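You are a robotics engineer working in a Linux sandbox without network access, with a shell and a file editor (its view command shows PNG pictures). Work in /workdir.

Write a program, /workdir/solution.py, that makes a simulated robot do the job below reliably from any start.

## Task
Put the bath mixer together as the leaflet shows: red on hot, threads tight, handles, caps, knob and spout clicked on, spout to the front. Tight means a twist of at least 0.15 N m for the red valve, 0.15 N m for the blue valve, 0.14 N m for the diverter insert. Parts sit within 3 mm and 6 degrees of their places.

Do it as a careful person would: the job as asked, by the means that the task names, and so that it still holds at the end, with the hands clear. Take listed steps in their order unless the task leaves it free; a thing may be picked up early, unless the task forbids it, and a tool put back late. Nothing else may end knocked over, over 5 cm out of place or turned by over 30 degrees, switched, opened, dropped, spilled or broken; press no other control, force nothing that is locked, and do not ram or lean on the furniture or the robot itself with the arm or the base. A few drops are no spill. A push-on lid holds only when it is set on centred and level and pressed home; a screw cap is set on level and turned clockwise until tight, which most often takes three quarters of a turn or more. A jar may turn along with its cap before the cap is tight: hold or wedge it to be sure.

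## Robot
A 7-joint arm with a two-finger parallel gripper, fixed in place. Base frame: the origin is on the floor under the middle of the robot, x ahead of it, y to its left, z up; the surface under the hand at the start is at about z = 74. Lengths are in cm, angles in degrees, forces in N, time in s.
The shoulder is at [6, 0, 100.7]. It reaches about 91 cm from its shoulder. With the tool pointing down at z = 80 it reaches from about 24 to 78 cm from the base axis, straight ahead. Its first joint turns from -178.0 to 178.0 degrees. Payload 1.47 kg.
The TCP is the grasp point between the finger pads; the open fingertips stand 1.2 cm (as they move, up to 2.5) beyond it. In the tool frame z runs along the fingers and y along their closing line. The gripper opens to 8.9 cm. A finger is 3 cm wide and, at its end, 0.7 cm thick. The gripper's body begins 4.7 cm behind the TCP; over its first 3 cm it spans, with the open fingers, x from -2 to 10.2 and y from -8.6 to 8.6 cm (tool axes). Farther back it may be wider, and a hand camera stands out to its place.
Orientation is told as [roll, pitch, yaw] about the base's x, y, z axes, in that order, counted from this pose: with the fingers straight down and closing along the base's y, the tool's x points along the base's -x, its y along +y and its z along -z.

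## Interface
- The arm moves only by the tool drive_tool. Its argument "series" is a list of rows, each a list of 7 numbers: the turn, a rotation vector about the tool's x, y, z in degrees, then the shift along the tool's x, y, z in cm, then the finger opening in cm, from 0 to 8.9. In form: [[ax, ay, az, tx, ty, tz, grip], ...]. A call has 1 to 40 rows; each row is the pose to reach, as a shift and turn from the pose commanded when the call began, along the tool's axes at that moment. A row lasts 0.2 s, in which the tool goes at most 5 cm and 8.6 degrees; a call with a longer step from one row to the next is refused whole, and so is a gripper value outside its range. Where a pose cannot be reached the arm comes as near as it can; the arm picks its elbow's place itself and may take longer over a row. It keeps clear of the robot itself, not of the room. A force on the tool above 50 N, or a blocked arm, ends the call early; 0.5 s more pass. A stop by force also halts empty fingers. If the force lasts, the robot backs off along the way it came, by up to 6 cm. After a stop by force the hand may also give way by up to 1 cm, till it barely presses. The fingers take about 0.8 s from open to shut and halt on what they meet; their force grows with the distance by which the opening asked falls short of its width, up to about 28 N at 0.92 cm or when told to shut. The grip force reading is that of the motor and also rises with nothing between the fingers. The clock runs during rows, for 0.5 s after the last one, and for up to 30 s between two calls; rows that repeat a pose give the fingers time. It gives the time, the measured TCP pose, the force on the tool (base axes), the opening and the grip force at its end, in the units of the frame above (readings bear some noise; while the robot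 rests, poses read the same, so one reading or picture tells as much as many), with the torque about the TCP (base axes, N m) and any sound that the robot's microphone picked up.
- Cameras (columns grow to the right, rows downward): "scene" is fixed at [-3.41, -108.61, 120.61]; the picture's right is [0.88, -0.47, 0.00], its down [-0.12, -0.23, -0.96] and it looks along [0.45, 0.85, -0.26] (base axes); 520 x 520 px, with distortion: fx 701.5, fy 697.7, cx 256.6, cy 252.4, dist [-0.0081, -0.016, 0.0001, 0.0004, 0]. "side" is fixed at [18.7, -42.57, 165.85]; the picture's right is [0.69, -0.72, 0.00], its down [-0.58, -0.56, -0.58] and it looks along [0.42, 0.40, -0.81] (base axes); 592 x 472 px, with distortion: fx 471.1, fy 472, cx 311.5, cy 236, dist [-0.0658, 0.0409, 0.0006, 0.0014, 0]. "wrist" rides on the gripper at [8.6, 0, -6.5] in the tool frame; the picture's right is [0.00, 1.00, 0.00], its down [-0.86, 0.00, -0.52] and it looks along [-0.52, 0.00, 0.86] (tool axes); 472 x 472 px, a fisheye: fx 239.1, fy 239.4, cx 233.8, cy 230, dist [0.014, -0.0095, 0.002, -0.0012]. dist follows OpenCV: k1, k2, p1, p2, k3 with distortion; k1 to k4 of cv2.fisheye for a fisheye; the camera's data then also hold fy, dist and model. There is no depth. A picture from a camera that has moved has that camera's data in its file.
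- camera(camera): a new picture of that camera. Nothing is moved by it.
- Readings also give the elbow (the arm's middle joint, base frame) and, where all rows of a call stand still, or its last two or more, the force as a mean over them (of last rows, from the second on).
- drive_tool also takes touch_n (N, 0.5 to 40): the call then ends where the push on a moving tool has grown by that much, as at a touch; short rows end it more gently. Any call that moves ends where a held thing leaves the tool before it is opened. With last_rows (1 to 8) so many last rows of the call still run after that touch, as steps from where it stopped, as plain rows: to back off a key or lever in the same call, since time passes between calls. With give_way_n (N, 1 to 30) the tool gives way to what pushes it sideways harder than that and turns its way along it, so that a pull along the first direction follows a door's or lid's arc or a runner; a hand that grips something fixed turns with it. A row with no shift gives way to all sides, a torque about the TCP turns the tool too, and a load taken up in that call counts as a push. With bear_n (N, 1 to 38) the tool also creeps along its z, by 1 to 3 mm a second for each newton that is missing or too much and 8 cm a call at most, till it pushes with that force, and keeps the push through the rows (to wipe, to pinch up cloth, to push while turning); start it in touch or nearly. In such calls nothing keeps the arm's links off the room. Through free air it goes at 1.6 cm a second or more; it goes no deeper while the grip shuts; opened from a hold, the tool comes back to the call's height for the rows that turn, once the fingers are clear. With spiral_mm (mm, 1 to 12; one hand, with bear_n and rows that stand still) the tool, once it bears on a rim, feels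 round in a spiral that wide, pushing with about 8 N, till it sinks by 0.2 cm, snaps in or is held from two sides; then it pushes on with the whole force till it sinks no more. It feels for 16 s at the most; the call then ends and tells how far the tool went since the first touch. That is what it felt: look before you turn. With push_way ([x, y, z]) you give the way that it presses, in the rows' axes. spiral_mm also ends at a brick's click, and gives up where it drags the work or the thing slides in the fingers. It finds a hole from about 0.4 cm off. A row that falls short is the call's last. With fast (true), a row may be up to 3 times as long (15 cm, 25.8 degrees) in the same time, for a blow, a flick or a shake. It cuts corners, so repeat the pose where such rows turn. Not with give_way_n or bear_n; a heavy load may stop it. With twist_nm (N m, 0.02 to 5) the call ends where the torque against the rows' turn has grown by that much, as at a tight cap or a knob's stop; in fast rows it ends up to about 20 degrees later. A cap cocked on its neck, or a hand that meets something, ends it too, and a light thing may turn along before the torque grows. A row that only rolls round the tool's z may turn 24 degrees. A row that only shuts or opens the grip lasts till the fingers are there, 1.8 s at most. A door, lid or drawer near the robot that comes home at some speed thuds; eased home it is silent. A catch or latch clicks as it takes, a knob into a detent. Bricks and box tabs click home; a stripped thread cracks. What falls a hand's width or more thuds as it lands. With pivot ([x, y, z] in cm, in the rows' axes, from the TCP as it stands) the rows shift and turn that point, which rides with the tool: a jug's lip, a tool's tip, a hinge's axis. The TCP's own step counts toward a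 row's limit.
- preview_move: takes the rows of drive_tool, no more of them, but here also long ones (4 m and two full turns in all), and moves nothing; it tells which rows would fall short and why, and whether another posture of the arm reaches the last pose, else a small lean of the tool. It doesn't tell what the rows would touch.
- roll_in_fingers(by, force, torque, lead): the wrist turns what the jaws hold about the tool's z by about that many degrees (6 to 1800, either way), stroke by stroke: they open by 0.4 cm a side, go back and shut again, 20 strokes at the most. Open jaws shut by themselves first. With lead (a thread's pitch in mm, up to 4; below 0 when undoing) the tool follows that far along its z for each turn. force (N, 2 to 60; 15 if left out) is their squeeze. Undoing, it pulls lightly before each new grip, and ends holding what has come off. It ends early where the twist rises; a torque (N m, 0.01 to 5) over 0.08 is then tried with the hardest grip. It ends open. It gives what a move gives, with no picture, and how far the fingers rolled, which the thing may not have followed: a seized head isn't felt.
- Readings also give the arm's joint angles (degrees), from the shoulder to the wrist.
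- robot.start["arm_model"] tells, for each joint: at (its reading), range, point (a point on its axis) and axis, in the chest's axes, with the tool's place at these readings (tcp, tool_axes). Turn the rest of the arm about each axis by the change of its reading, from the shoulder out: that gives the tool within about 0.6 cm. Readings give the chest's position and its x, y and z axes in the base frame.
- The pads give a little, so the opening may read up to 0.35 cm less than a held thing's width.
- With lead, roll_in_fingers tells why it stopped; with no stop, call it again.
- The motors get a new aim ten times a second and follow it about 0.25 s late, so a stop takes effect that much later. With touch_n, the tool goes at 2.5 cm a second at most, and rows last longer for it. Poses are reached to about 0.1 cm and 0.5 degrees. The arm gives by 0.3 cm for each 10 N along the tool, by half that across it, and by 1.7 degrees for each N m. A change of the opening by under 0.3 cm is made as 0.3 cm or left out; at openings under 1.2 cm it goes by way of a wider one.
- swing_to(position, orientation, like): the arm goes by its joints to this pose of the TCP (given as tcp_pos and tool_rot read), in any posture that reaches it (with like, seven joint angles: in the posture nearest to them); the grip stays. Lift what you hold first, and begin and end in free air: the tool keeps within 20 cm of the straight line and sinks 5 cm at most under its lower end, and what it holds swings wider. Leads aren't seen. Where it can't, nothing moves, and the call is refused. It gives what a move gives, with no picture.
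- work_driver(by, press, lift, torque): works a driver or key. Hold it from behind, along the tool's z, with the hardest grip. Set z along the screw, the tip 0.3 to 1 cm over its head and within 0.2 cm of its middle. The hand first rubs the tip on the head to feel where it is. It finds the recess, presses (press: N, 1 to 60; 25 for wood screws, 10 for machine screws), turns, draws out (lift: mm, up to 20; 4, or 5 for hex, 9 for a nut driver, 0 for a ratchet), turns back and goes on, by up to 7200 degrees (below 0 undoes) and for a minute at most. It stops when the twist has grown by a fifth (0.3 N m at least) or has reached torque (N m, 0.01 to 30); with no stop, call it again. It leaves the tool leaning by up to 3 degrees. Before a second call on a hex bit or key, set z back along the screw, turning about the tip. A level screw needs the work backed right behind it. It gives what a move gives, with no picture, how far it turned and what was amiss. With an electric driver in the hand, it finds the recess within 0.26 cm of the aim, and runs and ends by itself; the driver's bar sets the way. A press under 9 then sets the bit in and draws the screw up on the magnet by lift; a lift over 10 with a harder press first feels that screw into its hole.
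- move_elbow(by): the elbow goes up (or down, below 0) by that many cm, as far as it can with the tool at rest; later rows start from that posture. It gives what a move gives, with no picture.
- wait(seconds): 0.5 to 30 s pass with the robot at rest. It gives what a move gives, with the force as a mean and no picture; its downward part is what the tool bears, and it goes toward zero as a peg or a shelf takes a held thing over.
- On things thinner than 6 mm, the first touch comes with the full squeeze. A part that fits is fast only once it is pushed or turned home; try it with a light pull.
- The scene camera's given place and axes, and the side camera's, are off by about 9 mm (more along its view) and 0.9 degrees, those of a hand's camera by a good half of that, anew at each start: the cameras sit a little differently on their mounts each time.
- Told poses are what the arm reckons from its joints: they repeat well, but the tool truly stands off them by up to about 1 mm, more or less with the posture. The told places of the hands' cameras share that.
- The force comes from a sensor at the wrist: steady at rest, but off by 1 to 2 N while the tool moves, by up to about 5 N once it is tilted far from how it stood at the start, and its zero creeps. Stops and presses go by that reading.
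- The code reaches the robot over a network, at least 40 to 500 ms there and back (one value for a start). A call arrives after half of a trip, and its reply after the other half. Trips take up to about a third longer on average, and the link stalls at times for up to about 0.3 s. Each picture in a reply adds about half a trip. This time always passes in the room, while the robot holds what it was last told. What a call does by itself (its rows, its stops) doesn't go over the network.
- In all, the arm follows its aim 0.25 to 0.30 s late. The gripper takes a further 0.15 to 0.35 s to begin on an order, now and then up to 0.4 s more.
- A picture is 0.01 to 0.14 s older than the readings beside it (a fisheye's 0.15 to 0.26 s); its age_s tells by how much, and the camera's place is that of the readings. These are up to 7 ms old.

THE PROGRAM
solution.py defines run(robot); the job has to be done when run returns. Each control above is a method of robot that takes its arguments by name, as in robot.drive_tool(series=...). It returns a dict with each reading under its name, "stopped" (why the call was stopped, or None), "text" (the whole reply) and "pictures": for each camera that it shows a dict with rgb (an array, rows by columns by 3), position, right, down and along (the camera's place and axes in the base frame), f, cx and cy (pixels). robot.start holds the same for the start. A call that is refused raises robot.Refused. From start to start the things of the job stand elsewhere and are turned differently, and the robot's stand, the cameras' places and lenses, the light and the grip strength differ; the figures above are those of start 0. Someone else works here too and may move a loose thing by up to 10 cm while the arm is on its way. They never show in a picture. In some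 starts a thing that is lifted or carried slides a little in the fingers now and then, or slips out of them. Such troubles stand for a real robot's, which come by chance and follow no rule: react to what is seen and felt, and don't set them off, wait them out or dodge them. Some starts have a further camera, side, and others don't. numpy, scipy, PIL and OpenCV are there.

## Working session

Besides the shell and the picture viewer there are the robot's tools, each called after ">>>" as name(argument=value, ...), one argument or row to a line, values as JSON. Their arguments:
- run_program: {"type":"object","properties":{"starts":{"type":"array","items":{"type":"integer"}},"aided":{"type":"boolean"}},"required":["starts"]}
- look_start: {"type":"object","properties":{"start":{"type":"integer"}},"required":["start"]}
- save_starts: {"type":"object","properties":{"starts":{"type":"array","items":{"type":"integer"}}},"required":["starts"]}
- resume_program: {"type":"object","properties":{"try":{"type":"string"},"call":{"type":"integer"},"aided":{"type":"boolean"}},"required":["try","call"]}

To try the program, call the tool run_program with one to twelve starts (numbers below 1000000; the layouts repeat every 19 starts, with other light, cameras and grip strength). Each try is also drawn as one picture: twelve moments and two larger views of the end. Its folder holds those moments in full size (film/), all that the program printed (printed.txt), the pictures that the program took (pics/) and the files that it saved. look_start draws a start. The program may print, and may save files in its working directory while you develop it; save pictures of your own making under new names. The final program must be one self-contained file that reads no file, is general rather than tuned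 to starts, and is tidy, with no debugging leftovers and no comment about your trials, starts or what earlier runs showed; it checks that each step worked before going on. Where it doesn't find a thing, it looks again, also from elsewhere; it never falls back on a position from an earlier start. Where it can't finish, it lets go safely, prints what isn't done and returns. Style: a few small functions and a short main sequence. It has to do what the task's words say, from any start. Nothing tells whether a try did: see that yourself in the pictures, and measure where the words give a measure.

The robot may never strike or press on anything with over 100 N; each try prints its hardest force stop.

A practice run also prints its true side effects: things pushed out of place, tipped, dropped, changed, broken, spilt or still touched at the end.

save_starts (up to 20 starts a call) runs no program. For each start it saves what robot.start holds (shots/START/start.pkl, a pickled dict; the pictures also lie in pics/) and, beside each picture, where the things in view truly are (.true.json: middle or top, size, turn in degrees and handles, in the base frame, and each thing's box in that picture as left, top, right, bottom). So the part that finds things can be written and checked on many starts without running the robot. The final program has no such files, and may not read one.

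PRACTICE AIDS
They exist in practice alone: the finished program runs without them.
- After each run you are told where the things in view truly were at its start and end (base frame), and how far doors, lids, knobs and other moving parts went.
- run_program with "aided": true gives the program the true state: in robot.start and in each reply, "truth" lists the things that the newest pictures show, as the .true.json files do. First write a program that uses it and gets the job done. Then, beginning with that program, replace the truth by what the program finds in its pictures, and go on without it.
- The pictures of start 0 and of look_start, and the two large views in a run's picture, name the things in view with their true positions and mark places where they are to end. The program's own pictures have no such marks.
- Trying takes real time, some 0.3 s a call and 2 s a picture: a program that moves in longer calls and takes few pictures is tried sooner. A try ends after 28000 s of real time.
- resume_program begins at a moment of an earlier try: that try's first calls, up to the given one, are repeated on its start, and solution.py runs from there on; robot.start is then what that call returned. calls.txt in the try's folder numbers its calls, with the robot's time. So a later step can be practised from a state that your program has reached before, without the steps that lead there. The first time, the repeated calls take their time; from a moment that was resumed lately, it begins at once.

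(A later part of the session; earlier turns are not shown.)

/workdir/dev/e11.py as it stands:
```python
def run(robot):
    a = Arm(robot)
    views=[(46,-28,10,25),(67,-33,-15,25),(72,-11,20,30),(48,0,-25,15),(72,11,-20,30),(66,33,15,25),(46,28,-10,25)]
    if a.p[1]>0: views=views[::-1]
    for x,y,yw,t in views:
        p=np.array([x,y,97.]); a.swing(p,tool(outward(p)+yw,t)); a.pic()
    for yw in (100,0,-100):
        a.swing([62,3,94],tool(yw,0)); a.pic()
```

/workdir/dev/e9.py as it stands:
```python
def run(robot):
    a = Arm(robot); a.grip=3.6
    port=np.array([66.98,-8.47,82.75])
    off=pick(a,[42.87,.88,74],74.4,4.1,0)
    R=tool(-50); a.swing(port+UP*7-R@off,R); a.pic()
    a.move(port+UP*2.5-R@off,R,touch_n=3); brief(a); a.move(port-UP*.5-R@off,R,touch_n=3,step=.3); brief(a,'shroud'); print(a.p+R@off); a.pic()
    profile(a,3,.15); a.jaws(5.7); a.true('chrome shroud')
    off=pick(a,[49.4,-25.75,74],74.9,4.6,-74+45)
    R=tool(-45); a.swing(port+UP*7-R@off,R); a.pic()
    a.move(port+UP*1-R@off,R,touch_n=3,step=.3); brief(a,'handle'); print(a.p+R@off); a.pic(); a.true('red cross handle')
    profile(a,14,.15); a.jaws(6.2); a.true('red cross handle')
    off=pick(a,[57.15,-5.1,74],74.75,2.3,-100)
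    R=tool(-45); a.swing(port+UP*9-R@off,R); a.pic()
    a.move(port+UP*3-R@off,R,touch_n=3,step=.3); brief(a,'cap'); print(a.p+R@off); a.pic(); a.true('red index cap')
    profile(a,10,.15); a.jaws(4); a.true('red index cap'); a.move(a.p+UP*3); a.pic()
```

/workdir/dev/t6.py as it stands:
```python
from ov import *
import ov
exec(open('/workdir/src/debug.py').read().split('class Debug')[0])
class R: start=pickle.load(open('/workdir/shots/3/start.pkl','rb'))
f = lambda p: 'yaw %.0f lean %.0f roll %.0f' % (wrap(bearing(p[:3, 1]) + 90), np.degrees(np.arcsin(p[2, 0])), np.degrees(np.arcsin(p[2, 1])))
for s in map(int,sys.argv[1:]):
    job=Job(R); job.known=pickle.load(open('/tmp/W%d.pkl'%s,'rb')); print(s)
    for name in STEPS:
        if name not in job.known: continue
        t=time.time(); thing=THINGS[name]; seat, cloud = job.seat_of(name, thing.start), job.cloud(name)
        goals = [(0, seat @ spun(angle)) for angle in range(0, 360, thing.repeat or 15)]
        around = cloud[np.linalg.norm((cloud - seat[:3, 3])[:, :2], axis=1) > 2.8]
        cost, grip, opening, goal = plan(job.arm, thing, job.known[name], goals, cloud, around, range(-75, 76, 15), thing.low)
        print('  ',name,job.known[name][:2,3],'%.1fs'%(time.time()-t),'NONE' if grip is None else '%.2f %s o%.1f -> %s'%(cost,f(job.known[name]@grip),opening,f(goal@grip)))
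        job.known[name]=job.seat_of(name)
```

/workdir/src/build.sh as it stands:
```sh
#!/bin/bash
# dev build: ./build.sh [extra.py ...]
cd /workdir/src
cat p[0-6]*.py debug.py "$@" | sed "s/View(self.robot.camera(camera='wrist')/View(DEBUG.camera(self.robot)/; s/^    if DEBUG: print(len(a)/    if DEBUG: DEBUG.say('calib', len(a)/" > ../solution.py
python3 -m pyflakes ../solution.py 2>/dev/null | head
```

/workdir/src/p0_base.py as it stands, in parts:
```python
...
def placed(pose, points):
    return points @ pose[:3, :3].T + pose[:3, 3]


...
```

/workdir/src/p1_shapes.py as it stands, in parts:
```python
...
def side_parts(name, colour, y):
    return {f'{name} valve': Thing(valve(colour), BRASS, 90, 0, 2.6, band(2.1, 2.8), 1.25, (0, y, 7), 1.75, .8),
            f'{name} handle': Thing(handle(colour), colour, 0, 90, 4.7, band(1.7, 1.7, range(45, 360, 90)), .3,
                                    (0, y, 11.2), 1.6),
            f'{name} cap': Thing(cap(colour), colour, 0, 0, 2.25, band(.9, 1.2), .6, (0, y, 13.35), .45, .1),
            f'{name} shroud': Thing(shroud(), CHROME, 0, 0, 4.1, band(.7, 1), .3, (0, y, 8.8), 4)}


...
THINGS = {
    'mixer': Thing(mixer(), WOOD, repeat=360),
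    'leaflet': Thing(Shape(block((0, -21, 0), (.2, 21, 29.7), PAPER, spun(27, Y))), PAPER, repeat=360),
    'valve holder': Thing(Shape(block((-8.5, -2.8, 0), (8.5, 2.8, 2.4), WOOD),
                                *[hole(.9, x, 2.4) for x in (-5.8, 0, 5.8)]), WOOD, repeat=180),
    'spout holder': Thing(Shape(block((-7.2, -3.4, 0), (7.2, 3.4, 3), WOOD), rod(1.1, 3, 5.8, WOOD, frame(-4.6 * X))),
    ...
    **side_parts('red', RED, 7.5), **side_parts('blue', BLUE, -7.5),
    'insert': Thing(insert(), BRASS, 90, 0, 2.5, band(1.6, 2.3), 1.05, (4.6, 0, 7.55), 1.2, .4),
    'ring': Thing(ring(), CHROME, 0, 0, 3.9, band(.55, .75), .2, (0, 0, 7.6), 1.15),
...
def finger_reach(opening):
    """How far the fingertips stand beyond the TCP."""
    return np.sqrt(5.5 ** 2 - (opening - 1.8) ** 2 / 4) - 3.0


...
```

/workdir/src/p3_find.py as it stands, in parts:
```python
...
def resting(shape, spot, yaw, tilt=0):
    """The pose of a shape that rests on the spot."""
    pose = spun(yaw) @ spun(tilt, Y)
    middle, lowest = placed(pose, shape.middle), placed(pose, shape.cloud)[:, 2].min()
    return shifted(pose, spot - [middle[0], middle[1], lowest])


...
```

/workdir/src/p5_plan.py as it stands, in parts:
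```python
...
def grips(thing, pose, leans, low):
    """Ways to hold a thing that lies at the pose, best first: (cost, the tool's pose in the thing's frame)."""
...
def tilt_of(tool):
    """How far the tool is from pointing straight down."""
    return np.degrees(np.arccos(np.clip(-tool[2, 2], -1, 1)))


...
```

```bash
cd /workdir/dev; ls; sed -n 1,200p e12.py | head -120
```

```text
arm.py
base.py
cal0.py
e1.py
e10.py
e11.py
e12.py
e2.py
e3.py
e4.py
e5.py
e6.py
e7.py
e8.py
e9.py
ex.py
kin.py
lay.py
look1.py
look2.py
look3.py
m2.py
meas.py
ov.py
t1.py
t2.py
t3.py
t4.py
t5.py
t6.py
truth.py
view.py
import os
M=np.array([62.0,-1.0,82.75])
def screw(a,port,zt,yaw,name,low=4):
    a.move(a.p-a.R[:,2]*4+UP*6); a.swing(port+UP*12,tool(yaw)); a.move(port+UP*(zt+2.5),touch_n=3); brief(a); a.pic()
    for k in range(4):
        a.note(a.robot.roll_in_fingers(by=900,force=20,torque=0.3,lead=2)); a.say(); print(a.last['text'][-300:]); a.true(name)
        if a.last['stopped']: break
    a.jaws(4); a.move(a.p+UP*10)
def push(a,top,name):
    a.move(a.p+UP*3); a.jaws(0); a.move(top+UP*3.2); a.move(top+UP*1,step=.3,touch_n=3); brief(a,'top')
    for f in (10,20,30,40):
        a.move(a.p-UP*4,step=.5,touch_n=f); brief(a,' press %d'%f); a.true(name)
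        if 'heard' in a.last: break
    a.move(a.p+UP*5)
def insert(a,fam):
    c=np.array([47.65,7.95,75.25]); ax=heading(-33); port=M+[4.6,0,0]
    R=tool(147,45) if fam==1 else tool(-33,-25); p=lay(c,ax,(2.9 if fam==1 else 3.6)-2.05,0,R)
    a.jaws(4); a.swing(p+UP*12,R); a.move(p+UP*3,R); a.pic(); a.move(p,R,touch_n=3); brief(a); a.jaws(0); brief(a); a.pic()
    bottom=a.R.T@(c-ax*2.05-a.p); a.move(p+UP*18,R); a.pic()
    R=tool(165,-45) if fam==1 else tool(0,65)
    a.swing(port+UP*8-R@bottom,R); a.say(); a.move(port+UP*.7-R@bottom,R,touch_n=3); brief(a); a.pic(); a.true('diverter insert')
    a.move(port-UP*1-R@bottom,R,step=.2,touch_n=3); brief(a); print(a.p+a.R@bottom); a.pic(); a.jaws(4); a.true('diverter insert')
    screw(a,port,.85,0,'diverter insert')
    off=pick(a,[60.4,34.8,74],75.2,2.4,30)
    R=tool(0); a.swing(port+UP*7-R@off,R); a.pic()
    a.move(port+UP*3.2-R@off,R,touch_n=3); a.move(port+UP*.5-R@off,R,touch_n=3,step=.3); brief(a,'knob'); print(a.p+R@off); a.pic(); a.true('diverter knob')
    profile(a,5,.2); a.jaws(4); t=a.true('diverter knob'); push(a,port+UP*(t[0]['centre'][2]+1.2-82.75),'diverter knob')
def spout(a,err=0):
    off=pick(a,[72.2,7.4,74],74.25,3.9,0,H=94)
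    R=tool(0); a.swing(M+UP*4-R@off,R); a.pic()
    a.move(M+UP*.6-R@off,R,touch_n=3); a.move(M-UP*1.6-R@off,R,touch_n=3,step=.3); brief(a,'ring'); print(a.p+R@off); a.pic(); a.true('spout ring')
    profile(a,4,.15); a.jaws(5.2); a.true('spout ring')
    foot=np.array([65.8,-21.2,75])+heading(1)*4
    off=pick(a,foot-heading(1)*1.5,82.5,2.0,1,H=100); off=off+a.R.T@(heading(1)*1.5+UP); a.pic(); a.true('swan spout')
    R=tool(0); a.swing(M+UP*4-R@off,R); a.pic()
    a.move(M+UP*.6-R@off,R,touch_n=3); a.move(M-UP*2.5-R@off,R,touch_n=3,step=.3); brief(a,'spout'); print(a.p+R@off); a.pic(); a.true('swan spout')
    profile(a,8,.2); a.jaws(4); t=a.true('swan spout'); a.move(a.p+UP*5); a.pic(); a.true('swan spout')
    if t: push(a,M+[-2.5,0,t[0]['centre'][2]+5.5-82.75],'swan spout')
def valve(a):
    c=np.array([59.1,26.6,75.2]); ax=heading(-145); port=M+[0,-7.5,0]
    c=np.array([37.7,19.3,75.2]); ax=heading(164); port=M+[0,7.5,0]
    R=tool(164,-25); p=lay(c,ax,3.9-2.9,0,R)
    R=tool(-16,45); p=lay(c,ax,.4,0,R)
    a.jaws(4.2); a.swing(p+UP*12,R); a.move(p+UP*3,R); a.pic(); a.move(p,R,touch_n=3); brief(a); a.jaws(0); brief(a); a.pic()
    bottom=a.R.T@(c-ax*2.9-a.p); a.move(p+UP*18,R); a.pic()
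    R=tool(155,-45)
    a.swing(port+UP*8-R@bottom,R); a.move(port+UP*.7-R@bottom,R,touch_n=3); brief(a); a.pic()
    a.move(port-UP*1.1-R@bottom,R,step=.2,touch_n=3); brief(a); print(a.p+a.R@bottom); a.jaws(4.2); a.true('red valve')
    screw(a,port,1.1,5,'red valve')
    off=pick(a,[39.6,4.6,74],74.4,4.1,0)
    R=tool(0); a.swing(port+UP*7-R@off,R)
    a.move(port+UP*2.5-R@off,R,touch_n=3); a.move(port-UP*.5-R@off,R,touch_n=3,step=.3); brief(a,'shroud'); print(a.p+R@off); a.jaws(5.7)
    off=pick(a,[52.2,-27.4,74],74.9,4.6,-53+45)
    R=tool(45); a.swing(port+UP*7-R@off,R); a.pic()
    a.move(port+UP*1-R@off,R,touch_n=3,step=.3); brief(a,'handle'); print(a.p+R@off); a.pic(); a.true('red cross handle')
    a.move(port+UP*1-R@off,R,touch_n=10,step=.3); brief(a,'handle'); print(a.p+R@off); a.pic(); a.true('red cross handle')
    a.jaws(6.2); t=a.true('red cross handle'); push(a,port+UP*(t[0]['centre'][2]+1.3-82.75),'red cross handle')
def run(robot):
    a = Arm(robot); k=int(os.getcwd().split('start')[-1])//19
    [lambda:insert(a,1),lambda:insert(a,2),lambda:spout(a),lambda:valve(a)][k%4]()
```

```bash
cd /workdir/dev; cat > t7.py <<'E'
from ov import *
for name in ('red valve','insert'):
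    th=THINGS[name]; pose=resting(th.shape,np.array([50,0,74.]),0,90)
    for c,g in grips(th,pose,range(-180,180,15),th.low):
        T=pose@g
        if abs(T[2,1])<.01:
            tip=finger_reach(th.width); cs=placed(g,np.array([[-1.5,0,tip],[1.5,0,tip]]))
            print(name,'%.2f'%c,'pick tilt %.0f place tilt %.0f'%(tilt_of(T),tilt_of(g)),'tcp',g[:3,3],'corners',cs[:,[0,2]].ravel())
E
python3 t7.py
```

```text
red valve 0.10 pick tilt 0 place tilt 90 tcp [-1.59 -0.    2.75] corners [0.9  4.25 0.9  1.25]
red valve 0.18 pick tilt 0 place tilt 90 tcp [-1.59  0.    2.85] corners [0.9  1.35 0.9  4.35]
red valve 1.02 pick tilt 15 place tilt 105 tcp [-1.8   0.    2.28] corners [0.21 4.37 0.99 1.47]
red valve 1.02 pick tilt 15 place tilt 105 tcp [-1.8   0.    2.28] corners [0.99 1.47 0.21 4.37]
red valve 1.44 pick tilt 15 place tilt 75 tcp [-1.81 -0.    3.35] corners [0.97 4.16 0.2  1.26]
red valve 1.44 pick tilt 15 place tilt 75 tcp [-1.81  0.    3.35] corners [0.2  1.26 0.97 4.16]
red valve 2.33 pick tilt 30 place tilt 120 tcp [-1.93  0.    2.03] corners [-0.53  4.57  0.97  1.97]
red valve 2.33 pick tilt 30 place tilt 120 tcp [-1.93  0.    2.03] corners [ 0.97  1.97 -0.53  4.57]
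red valve 3.49 pick tilt 45 place tilt 135 tcp [-1.83  0.    1.75] corners [ 0.99  2.45 -1.13  4.57]
red valve 3.49 pick tilt 45 place tilt 135 tcp [-1.83  0.    1.75] corners [-1.13  4.57  0.99  2.45]
insert 0.48 pick tilt 0 place tilt 90 tcp [-1.49 -0.    2.55] corners [1.   4.05 1.   1.05]
insert 0.68 pick tilt 0 place tilt 90 tcp [-1.49  0.    2.65] corners [1.   1.15 1.   4.15]
insert 0.95 pick tilt 15 place tilt 105 tcp [-1.76  0.    2.  ] corners [1.03 1.19 0.26 4.09]
insert 0.95 pick tilt 15 place tilt 105 tcp [-1.76  0.    2.  ] corners [0.26 4.09 1.03 1.19]
insert 1.73 pick tilt 15 place tilt 75 tcp [-1.84 -0.    3.17] corners [0.96 3.97 0.18 1.07]
insert 1.73 pick tilt 15 place tilt 75 tcp [-1.84  0.    3.17] corners [0.18 1.07 0.96 3.97]
insert 2.18 pick tilt 30 place tilt 120 tcp [-1.9   0.    1.66] corners [ 1.01  1.61 -0.49  4.21]
insert 2.18 pick tilt 30 place tilt 120 tcp [-1.9   0.    1.66] corners [-0.49  4.21  1.01  1.61]
insert 3.49 pick tilt 45 place tilt 135 tcp [-1.83  0.    1.25] corners [ 0.99  1.95 -1.13  4.07]
insert 3.49 pick tilt 45 place tilt 135 tcp [-1.83  0.    1.25] corners [-1.13  4.07  0.99  1.95]
```

```bash
cd /workdir/dev; cat ex.py | head -60; cat ../runs/017_start24/printed.txt | head -20;  grep -n "valve" -A6 e9.py e10.py e11.py | head -60
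```

```text
def brief(a,tag=''):
    l=a.last; ex={k:v for k,v in l.items() if not k.startswith('stopped') and k not in ('mean force','text','time','tcp_pos','tool_rot','ft_force','torque','opening','gripper_force','joint angles','elbow',"joints allow a turn about the tool's z of",'chest position','chest axes','truth','pictures')}
    print(tag,l['tcp_pos'],'F',l.get('mean force',l['ft_force']),'o',l['opening'],(l['stopped'] or '')[:60],ex or '')
def pick(a,c,ztip,w,yaw,tilt=0,H=96):
    R=tool(yaw,tilt); c=np.array(c,float)
    p=np.array([c[0],c[1],ztip])-R[:,2]*tip(w)
    a.move([a.p[0],a.p[1],max(H,a.p[2])]); a.jaws(w+1.6)
    a.swing([p[0],p[1],H-3],R); a.move(p+UP*3,R); a.move(p,R,touch_n=4); a.jaws(0); brief(a,'picked'); a.pic()
    off=a.R.T@(np.array([c[0],c[1],74])-a.p)
    a.move([p[0],p[1],H],R); return off
def profile(a,n,d):
    for k in range(n):
        a.drive([[0,0,0,*(a.R.T@(-UP*d)),a.grip]]*2); brief(a)
        if a.last['stopped'] or a.F[2]>42: break
def press(a):
    for f in (12,18,24,30,36,42):
        a.move(a.p-UP*4,step=.5,touch_n=f if f<41 else 40); brief(a,' press %d'%f)
        if 'heard' in a.last: break
def lay(c,ax,s,al,R,low=-1.0):
    A=c+ax*s+UP*low
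    return A-R[:,2]*2.5+R[:,0]*1.5*np.sign(R[2,0])
 [48.71, 7.28, 78.19] F [-0.6, -0.3, 0.9] o 4.04 stopped in row 1: the force on the tool changed by as much a 
 [48.71, 7.29, 78.22] F [-1.27, 0.08, 1.51] o 0.0  
 t 16.5 p [63.58, -0.99, 94.12] r [0.4, 64.9, -179.5] F [0.2, 0.0, -0.2] T [0.02, -0.03, 0.01] o 0.0 gf 20.5  
 [63.7, -0.97, 86.71] F [0.1, -0.6, 0.3] o 0.0  
   truth diverter insert [([42.0, 16.8, 75.2], -9.0, 90)]
 [63.66, -0.99, 85.16] F [-0.3, -0.3, 2.0] o 0.0  
[66.62 -1.01 81.86]
   truth diverter insert [([42.0, 16.8, 75.2], -9.0, 90)]
 [66.6, -1.0, 86.11] F [-0.1, -0.1, 0.1] o 4.0  
 t 36.6 p [66.6, -1.0, 86.13] r [-0.1, 0.0, 179.8] F [0.1, -0.3, -0.1] T [0.04, 0.01, 0.01] o 0.0 gf 22.8 the jaws are shut, and hold nothing {'mean force': [0.05, -0.14, 0.19], 'fingers rolled': 0.0, 'strokes': 0}
.01]
opening: 0.0
gripper_force: 22.8
joint angles: [-0.7, 32.1, -0.3, 90.5, 0.3, 57.4, -0.9]
elbow: [26.02, -0.29, 122.69]
chest position: [-0.01, 0.01, 100.7]
chest axes: [[1.0, 0.0, 0.0], [0.0, 1.0, 0.0], [0.0, 0.0, 1.0]]
fingers rolled: 0.0
strokes: 0
stopped: the jaws are shut, and hold nothing
```

```bash
cd /workdir/src; sed -i 's/2.6, band(2.1, 2.8), 1.25/2.6, band(2.6, 2.85), 1.2/; s/2.5, band(1.6, 2.3), 1.05/2.5, band(2.2, 2.45), .95/' p1_shapes.py; cd ../dev; python3 t7.py | grep -v "place tilt 1[0-9][0-9]"; python3 t6.py 0 1 2 5 6 7 8 10 11| grep -E "valve|insert|^[0-9]"; cd ../src; ./build.sh
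```

```text
red valve 0.04 pick tilt 0 place tilt 90 tcp [-1.59 -0.    2.73] corners [0.9  4.23 0.9  1.23]
red valve 0.04 pick tilt 0 place tilt 90 tcp [-1.59  0.    2.72] corners [0.9  1.22 0.9  4.22]
red valve 1.07 pick tilt 15 place tilt 75 tcp [-1.8  -0.    3.31] corners [0.99 4.12 0.22 1.22]
red valve 1.07 pick tilt 15 place tilt 75 tcp [-1.8   0.    3.31] corners [0.22 1.22 0.99 4.12]
red valve 3.14 pick tilt 30 place tilt 60 tcp [-1.98 -0.    3.87] corners [ 0.92  3.92 -0.58  1.33]
red valve 3.14 pick tilt 30 place tilt 60 tcp [-1.98  0.    3.87] corners [-0.58  1.33  0.92  3.92]
red valve 4.46 pick tilt 45 place tilt 45 tcp [-1.83 -0.    4.13] corners [ 0.99  3.43 -1.13  1.31]
red valve 4.46 pick tilt 45 place tilt 45 tcp [-1.83  0.    4.13] corners [-1.13  1.31  0.99  3.43]
insert 0.03 pick tilt 0 place tilt 90 tcp [-1.49 -0.    2.53] corners [1.   4.03 1.   1.03]
insert 0.03 pick tilt 0 place tilt 90 tcp [-1.49  0.    2.52] corners [1.   1.02 1.   4.02]
insert 1.09 pick tilt 15 place tilt 75 tcp [-1.75 -0.    3.1 ] corners [1.05 3.91 0.27 1.01]
insert 1.09 pick tilt 15 place tilt 75 tcp [-1.75  0.    3.1 ] corners [0.27 1.01 1.05 3.91]
insert 3.15 pick tilt 30 place tilt 60 tcp [-1.93 -0.    3.56] corners [ 0.97  3.61 -0.53  1.01]
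insert 3.15 pick tilt 30 place tilt 60 tcp [-1.93  0.    3.56] corners [-0.53  1.01  0.97  3.61]
0
   red valve [47.4  30.37] 0.7s 7.21 yaw -62 lean -15 roll 0 o4.2 -> yaw -0 lean 75 roll 0
   blue valve [44.14 -8.42] 0.5s 7.76 yaw -166 lean 15 roll -0 o4.2 -> yaw -165 lean -75 roll 0
   insert [ 62.59 -13.72] 0.1s NONE
1
   red valve [76.15  2.38] 0.1s NONE
   blue valve [74.91 -6.03] 0.1s NONE
   insert [66.57  4.68] 1.0s 7.93 yaw -19 lean 30 roll -0 o4.1 -> yaw -180 lean -60 roll 0
2
   red valve [ 71.73 -14.58] 0.2s NONE
   blue valve [46.32 14.86] 0.6s 7.14 yaw 88 lean -15 roll 0 o4.2 -> yaw -15 lean 75 roll 0
   insert [59.15 31.75] 0.8s NONE
5
   red valve [40.59 18.57] 0.6s 7.30 yaw 163 lean -15 roll 0 o4.2 -> yaw 0 lean 75 roll 0
   blue valve [61.52 28.46] 0.4s 7.20 yaw 35 lean 15 roll -0 o4.2 -> yaw 150 lean -75 roll 0
   insert [45.95  9.21] 1.1s 10.12 yaw -34 lean -15 roll 0 o4.1 -> yaw 0 lean 75 roll 0
6
   red valve [45.95 19.37] 0.6s 7.13 yaw -33 lean -15 roll 0 o4.2 -> yaw -0 lean 75 roll 0
   blue valve [49.65 24.59] 0.7s 7.20 yaw 121 lean -15 roll 0 o4.2 -> yaw -15 lean 75 roll 0
   insert [58.98 33.66] 1.4s 7.98 yaw -16 lean 30 roll -0 o4.1 -> yaw 180 lean -60 roll 0
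7
   red valve [42.61  0.8 ] 0.6s 7.10 yaw -28 lean -15 roll 0 o4.2 -> yaw -0 lean 75 roll 0
   blue valve [57.47 28.64] 0.8s 7.25 yaw -74 lean -15 roll 0 o4.2 -> yaw -15 lean 75 roll 0
   insert [ 52.19 -12.27] 1.4s 7.79 yaw 150 lean -30 roll 0 o4.1 -> yaw -0 lean 60 roll 0
8
   red valve [80.43  6.8 ] 0.3s 7.09 yaw 12 lean 15 roll -0 o4.2 -> yaw 165 lean -75 roll 0
   blue valve [47.47 18.43] 0.5s 7.14 yaw 90 lean -15 roll 0 o4.2 -> yaw -15 lean 75 roll 0
   insert [50.97 -3.21] 1.0s 8.13 yaw 59 lean 30 roll -0 o4.1 -> yaw -180 lean -60 roll 0
10
   red valve [51.61 -4.4 ] 0.2s NONE
   blue valve [49.17 34.15] 0.5s 7.17 yaw -39 lean -15 roll 0 o4.2 -> yaw -15 lean 75 roll 0
   insert [58.46 37.14] 0.1s NONE
11
   red valve [71.41 19.69] 0.1s NONE
   blue valve [63.42 39.78] 0.5s 7.24 yaw -58 lean -15 roll 0 o4.2 -> yaw -15 lean 75 roll 0
   insert [52.36 27.16] 0.4s 7.71 yaw 26 lean -30 roll 0 o4.1 -> yaw -0 lean 60 roll 0
```

>>> run_program(
  starts=[0,1,2,5,6,7],
  aided=true,
)

```text
start 0: the program ran to its end; ended at 225 s after 157 calls; force stops 0; side effects: mx valve red was dropped, not set down; picture: runs/018_start0/film.png
truly, at the start (base frame, cm): chrome shroud middle [73.5, 36.2, 75.1], turned 170.0 degrees; chrome shroud middle [65.9, 29.5, 75.1], turned -47.0 degrees; spout ring middle [41.0, 30.5, 74.5], turned -169.0 degrees; red valve middle [48.6, 27.7, 75.2], turned 149.0 degrees; blue valve middle [46.9, -7.7, 75.2], turned -137.0 degrees; red cross handle middle [47.5, -33.0, 75.3], turned 48.0 degrees; blue cross handle middle [64.7, -34.5, 75.3], turned -135.0 degrees; red index cap middle [53.6, -4.8, 74.8], turned -36.0 degrees; blue index cap middle [54.7, -20.6, 74.8], turned -38.0 degrees; diverter insert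 middle [64.5, -14.6, 75.2], turned 154.0 degrees; diverter knob middle [45.6, 37.8, 75.2], turned 153.0 degrees; swan spout middle [66.1, -23.4, 80.5], turned -103.0 degrees; valve holder middle [59.0, 19.0, 75.2], turned -90.0 degrees
truly, at the end (base frame, cm): chrome shroud middle [73.5, 36.2, 75.1], turned 170.0 degrees; chrome shroud middle [65.9, 29.5, 75.1], turned -47.0 degrees; spout ring middle [40.7, 31.1, 74.5], turned -172.0 degrees; red valve middle [40.2, -4.1, 75.2], turned 65.0 degrees; blue valve middle [46.9, -7.7, 75.2], turned -137.0 degrees; red cross handle middle [47.5, -33.0, 75.3], turned 48.0 degrees; blue cross handle middle [64.7, -34.5, 75.3], turned -135.0 degrees; red index cap middle [53.6, -4.8, 74.8], turned -36.0 degrees; blue index cap middle [54.7, -20.6, 74.8], turned -38.0 degrees; diverter insert middle [64.5, -14.6, 75.2], turned 154.0 degrees; diverter knob middle [45.6, 37.8, 75.2], turned 153.0 degrees; swan spout middle [66.1, -23.4, 80.5], turned -103.0 degrees; valve holder middle [59.1, 18.8, 75.2], turned -89.0 degrees; spout holder middle [66.3, -23.5, 76.9], turned -103.0 degrees
red valve: it found no way there; nothing moved
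red valve: it found no way there; nothing moved
red valve: it found no way there; nothing moved
red valve: it slipped out of the fingers
Not done: red valve and what follows it

start 1: the program ran to its end; ended at 883 s after 470 calls; force stops 0; side effects: none; picture: runs/018_start1/film.png
truly, at the start (base frame, cm): chrome shroud middle [45.1, 18.3, 75.1], turned -48.0 degrees; chrome shroud middle [62.7, 31.8, 75.1], turned 178.0 degrees; spout ring middle [76.8, 17.7, 74.5], turned -141.0 degrees; red valve middle [77.7, 5.0, 75.2], turned -90.0 degrees; blue valve middle [77.3, -8.0, 75.2], turned 168.0 degrees; red cross handle middle [42.2, -36.6, 75.3], turned -82.0 degrees; blue cross handle middle [55.2, -42.7, 75.3], turned -84.0 degrees; red index cap middle [45.0, -13.6, 74.8], turned 173.0 degrees; blue index cap middle [51.4, -26.3, 74.8], turned -102.0 degrees; diverter insert middle [64.7, 5.4, 75.2], turned -19.0 degrees; diverter knob middle [51.4, -5.9, 75.2], turned -9.0 degrees; swan spout middle [64.6, -30.4, 80.5], turned -83.0 degrees; spout holder middle [64.8, -30.4, 76.9], turned -83.0 degrees; valve holder middle [53.1, 5.9, 75.2], turned -68.0 degrees
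truly, at the end (base frame, cm): chrome shroud middle [61.9, -18.5, 83.9], turned -92.0 degrees; chrome shroud middle [62.1, -3.5, 83.9], turned 104.0 degrees; spout ring middle [61.9, -11.0, 82.3], turned 59.0 degrees; red valve middle [62.0, -3.5, 83.9], turned -59.0 degrees; blue valve middle [62.0, -18.5, 83.9], turned -148.0 degrees; red cross handle middle [62.0, -3.5, 86.5], turned -90.0 degrees; blue cross handle middle [62.0, -18.5, 86.5], turned -89.0 degrees; red index cap middle [62.0, -3.5, 88.1], turned -171.0 degrees; blue index cap middle [62.0, -18.5, 88.2], turned -41.0 degrees; diverter insert middle [66.6, -11.0, 83.6], turned -179.0 degrees; diverter knob middle [66.6, -11.0, 85.6], turned -72.0 degrees; swan spout middle [58.0, -11.1, 86.5], turned -89.0 degrees; valve holder middle [53.1, 5.9, 75.2], turned -68.0 degrees; spout holder middle [64.7, -30.4, 76.9], turned -83.0 degrees; leaflet middle [94.0, -4.1, 87.3], turned -94.0 degrees
blue valve: it slipped out of the fingers
red shroud: it slipped out of the fingers

start 2: the program ran to its end; ended at 304 s after 161 calls; force stops 0; side effects: mx valve red is still touched; picture: runs/018_start2/film.png
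truly, at the start (base frame, cm): chrome shroud middle [43.3, 3.0, 75.1], turned -140.0 degrees; chrome shroud middle [74.2, -8.2, 75.1], turned 85.0 degrees; spout ring middle [40.8, -16.8, 74.5], turned 48.0 degrees; red valve middle [73.4, -17.0, 75.2], turned 158.0 degrees; blue valve middle [46.4, 17.7, 75.2], turned -63.0 degrees; red cross handle middle [48.3, -39.3, 75.3], turned -95.0 degrees; blue cross handle middle [60.2, -43.5, 75.3], turned -29.0 degrees; red index cap middle [52.8, -8.1, 74.8], turned 14.0 degrees; blue index cap middle [52.1, -14.1, 74.8], turned -98.0 degrees; diverter insert middle [61.2, 31.7, 75.2], turned -178.0 degrees; diverter knob middle [60.3, 15.3, 75.2], turned -35.0 degrees; swan spout middle [47.2, -28.4, 80.5], turned -113.0 degrees; spout holder middle [47.3, -28.5, 76.9], turned -113.0 degrees
truly, at the end (base frame, cm): chrome shroud middle [43.3, 3.0, 75.1], turned -140.0 degrees; chrome shroud middle [74.2, -8.2, 75.1], turned 85.0 degrees; spout ring middle [40.8, -16.8, 74.5], turned 48.0 degrees; red valve middle [36.8, 33.2, 79.1], turned 116.0 degrees; blue valve middle [46.4, 17.7, 75.2], turned -63.0 degrees; red cross handle middle [48.3, -39.3, 75.3], turned -95.0 degrees; blue cross handle middle [60.2, -43.5, 75.3], turned -29.0 degrees; red index cap middle [52.8, -8.1, 74.8], turned 14.0 degrees; blue index cap middle [52.1, -14.1, 74.8], turned -98.0 degrees; diverter insert middle [61.2, 31.7, 75.2], turned -178.0 degrees; diverter knob middle [60.3, 15.3, 75.2], turned -35.0 degrees; swan spout middle [47.2, -28.4, 80.5], turned -113.0 degrees; valve holder middle [59.0, 9.0, 75.2], turned -90.0 degrees
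red valve: a place is out of reach
red valve: it is not where it was seen
red valve: a place is out of reach
red valve: a place is out of reach
Not done: red valve and what follows it

start 5: the program ran to its end; ended at 517 s after 226 calls; force stops 0; side effects: none; picture: runs/018_start5/film.png
truly, at the start (base frame, cm): chrome shroud middle [39.6, 4.6, 75.1], turned -176.0 degrees; chrome shroud middle [66.4, 45.2, 75.1], turned -179.0 degrees; spout ring middle [72.2, 7.4, 74.5], turned -160.0 degrees; red valve middle [37.7, 19.3, 75.2], turned 14.0 degrees; blue valve middle [59.1, 26.6, 75.2], turned 65.0 degrees; red cross handle middle [52.2, -27.4, 75.3], turned -53.0 degrees; blue cross handle middle [69.7, -31.4, 75.3], turned -34.0 degrees; red index cap middle [47.1, -1.6, 74.8], turned 89.0 degrees; blue index cap middle [39.5, -11.2, 74.8], turned 79.0 degrees; diverter insert middle [47.7, 7.9, 75.2], turned 147.0 degrees; diverter knob middle [60.4, 34.8, 75.2], turned 20.0 degrees; swan spout middle [65.8, -21.2, 80.5], turned -89.0 degrees; spout holder middle [66.0, -21.2, 76.9], turned -89.0 degrees
truly, at the end (base frame, cm): chrome shroud middle [39.5, 4.5, 75.1], turned -175.0 degrees; chrome shroud middle [66.4, 45.2, 75.1], turned -179.0 degrees; spout ring middle [72.2, 7.4, 74.5], turned -160.0 degrees; red valve middle [62.0, 6.5, 83.9], turned -29.0 degrees; blue valve middle [62.0, -8.5, 83.9], turned 151.0 degrees; red cross handle middle [52.2, -27.4, 75.3], turned -53.0 degrees; blue cross handle middle [69.7, -31.4, 75.3], turned -34.0 degrees; red index cap middle [47.1, -1.6, 74.8], turned 89.0 degrees; blue index cap middle [39.5, -11.2, 74.8], turned 79.0 degrees; diverter insert middle [24.5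, 26.5, 75.2], turned 56.0 degrees; diverter knob middle [60.4, 34.8, 75.2], turned 20.0 degrees; swan spout middle [65.8, -21.2, 80.5], turned -89.0 degrees; spout holder middle [66.0, -21.2, 76.9], turned -89.0 degrees
red valve: it found no way there; nothing moved
insert: it found no way there; nothing moved
insert: it was not found
insert: it was not found
insert: it was not found
Not done: insert and what follows it

start 6: the program ran to its end; ended at 894 s after 459 calls; force stops 0; side effects: none; picture: runs/018_start6/film.png
truly, at the start (base frame, cm): chrome shroud middle [74.8, 29.9, 75.1], turned 32.0 degrees; chrome shroud middle [45.9, 8.1, 75.1], turned 158.0 degrees; spout ring middle [43.0, -20.3, 74.5], turned -158.0 degrees; red valve middle [48.4, 17.8, 75.2], turned 177.0 degrees; blue valve middle [48.2, 27.1, 75.2], turned -28.0 degrees; red cross handle middle [52.7, -40.6, 75.3], turned -100.0 degrees; blue cross handle middle [69.5, -43.7, 75.3], turned -51.0 degrees; red index cap middle [46.6, -9.0, 74.8], turned 11.0 degrees; blue index cap middle [54.8, -23.9, 74.8], turned 56.0 degrees; diverter insert middle [57.0, 34.3, 75.2], turned -17.0 degrees; diverter knob middle [59.1, 26.1, 75.2], turned -91.0 degrees; swan spout middle [58.0, -31.4, 80.5], turned -91.0 degrees; spout holder middle [58.2, -31.4, 76.9], turned -91.0 degrees
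truly, at the end (base frame, cm): chrome shroud middle [62.1, -18.5, 83.9], turned -13.0 degrees; chrome shroud middle [62.0, -3.4, 83.9], turned 142.0 degrees; spout ring middle [61.9, -10.9, 82.3], turned -159.0 degrees; red valve middle [62.0, -3.5, 83.9], turned -180.0 degrees; blue valve middle [62.0, -18.5, 83.9], turned -30.0 degrees; red cross handle middle [62.0, -3.5, 86.5], turned -89.0 degrees; blue cross handle middle [62.0, -18.5, 86.5], turned -89.0 degrees; red index cap middle [62.0, -3.4, 88.2], turned 26.0 degrees; blue index cap middle [62.0, -18.5, 88.2], turned -168.0 degrees; diverter insert middle [66.6, -11.0, 83.6], turned -176.0 degrees; diverter knob middle [66.6, -11.0, 85.6], turned -140.0 degrees; swan spout middle [58.0, -11.0, 86.5], turned -89.0 degrees; valve holder middle [59.0, 9.0, 75.2], turned -90.0 degrees; spout holder middle [58.2, -31.4, 76.9], turned -91.0 degrees; leaflet middle [91.1, -10.9, 87.3], turned -79.0 degrees
blue valve: it found no way there; nothing moved
red handle: it is not where it was seen

start 7: the program ran to its end; ended at 523 s after 214 calls; force stops 0; side effects: none; picture: runs/018_start7/film.png
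truly, at the start (base frame, cm): chrome shroud middle [52.8, -2.0, 75.1], turned 177.0 degrees; chrome shroud middle [64.9, 22.7, 75.1], turned -52.0 degrees; spout ring middle [80.3, 5.1, 74.5], turned 26.0 degrees; red valve middle [45.2, -0.6, 75.2], turned -178.0 degrees; blue valve middle [58.2, 25.8, 75.2], turned 136.0 degrees; red cross handle middle [44.4, -29.4, 75.3], turned -49.0 degrees; blue cross handle middle [79.6, -33.6, 75.3], turned -38.0 degrees; red index cap middle [57.8, -9.5, 74.8], turned 124.0 degrees; blue index cap middle [58.3, -14.6, 74.8], turned 124.0 degrees; diverter insert middle [50.4, -11.3, 75.2], turned -30.0 degrees; diverter knob middle [60.1, 36.5, 75.2], turned -131.0 degrees; swan spout middle [65.7, -26.0, 80.5], turned -83.0 degrees; valve holder middle [64.0, 14.0, 75.2], turned -90.0 degrees
truly, at the end (base frame, cm): chrome shroud middle [52.8, -2.0, 75.1], turned 177.0 degrees; chrome shroud middle [64.9, 22.7, 75.1], turned -52.0 degrees; spout ring middle [80.3, 5.1, 74.5], turned 26.0 degrees; red valve middle [67.0, 1.5, 83.9], turned -178.0 degrees; blue valve middle [67.0, -13.5, 83.9], turned -85.0 degrees; red cross handle middle [44.4, -29.4, 75.3], turned -49.0 degrees; blue cross handle middle [79.6, -33.6, 75.3], turned -38.0 degrees; red index cap middle [57.8, -9.5, 74.8], turned 124.0 degrees; blue index cap middle [58.3, -14.6, 74.8], turned 124.0 degrees; diverter insert middle [28.3, -31.2, 75.5], turned 23.0 degrees; diverter knob middle [60.1, 36.5, 75.2], turned -131.0 degrees; swan spout middle [65.7, -26.0, 80.5], turned -83.0 degrees; spout holder middle [65.9, -26.0, 76.9], turned -83.0 degrees
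blue valve: it found no way there; nothing moved
insert: it found no way there; nothing moved
insert: it is not where it was seen
insert: it is not where it was seen
insert: it is not where it was seen
Not done: insert and what follows it
```

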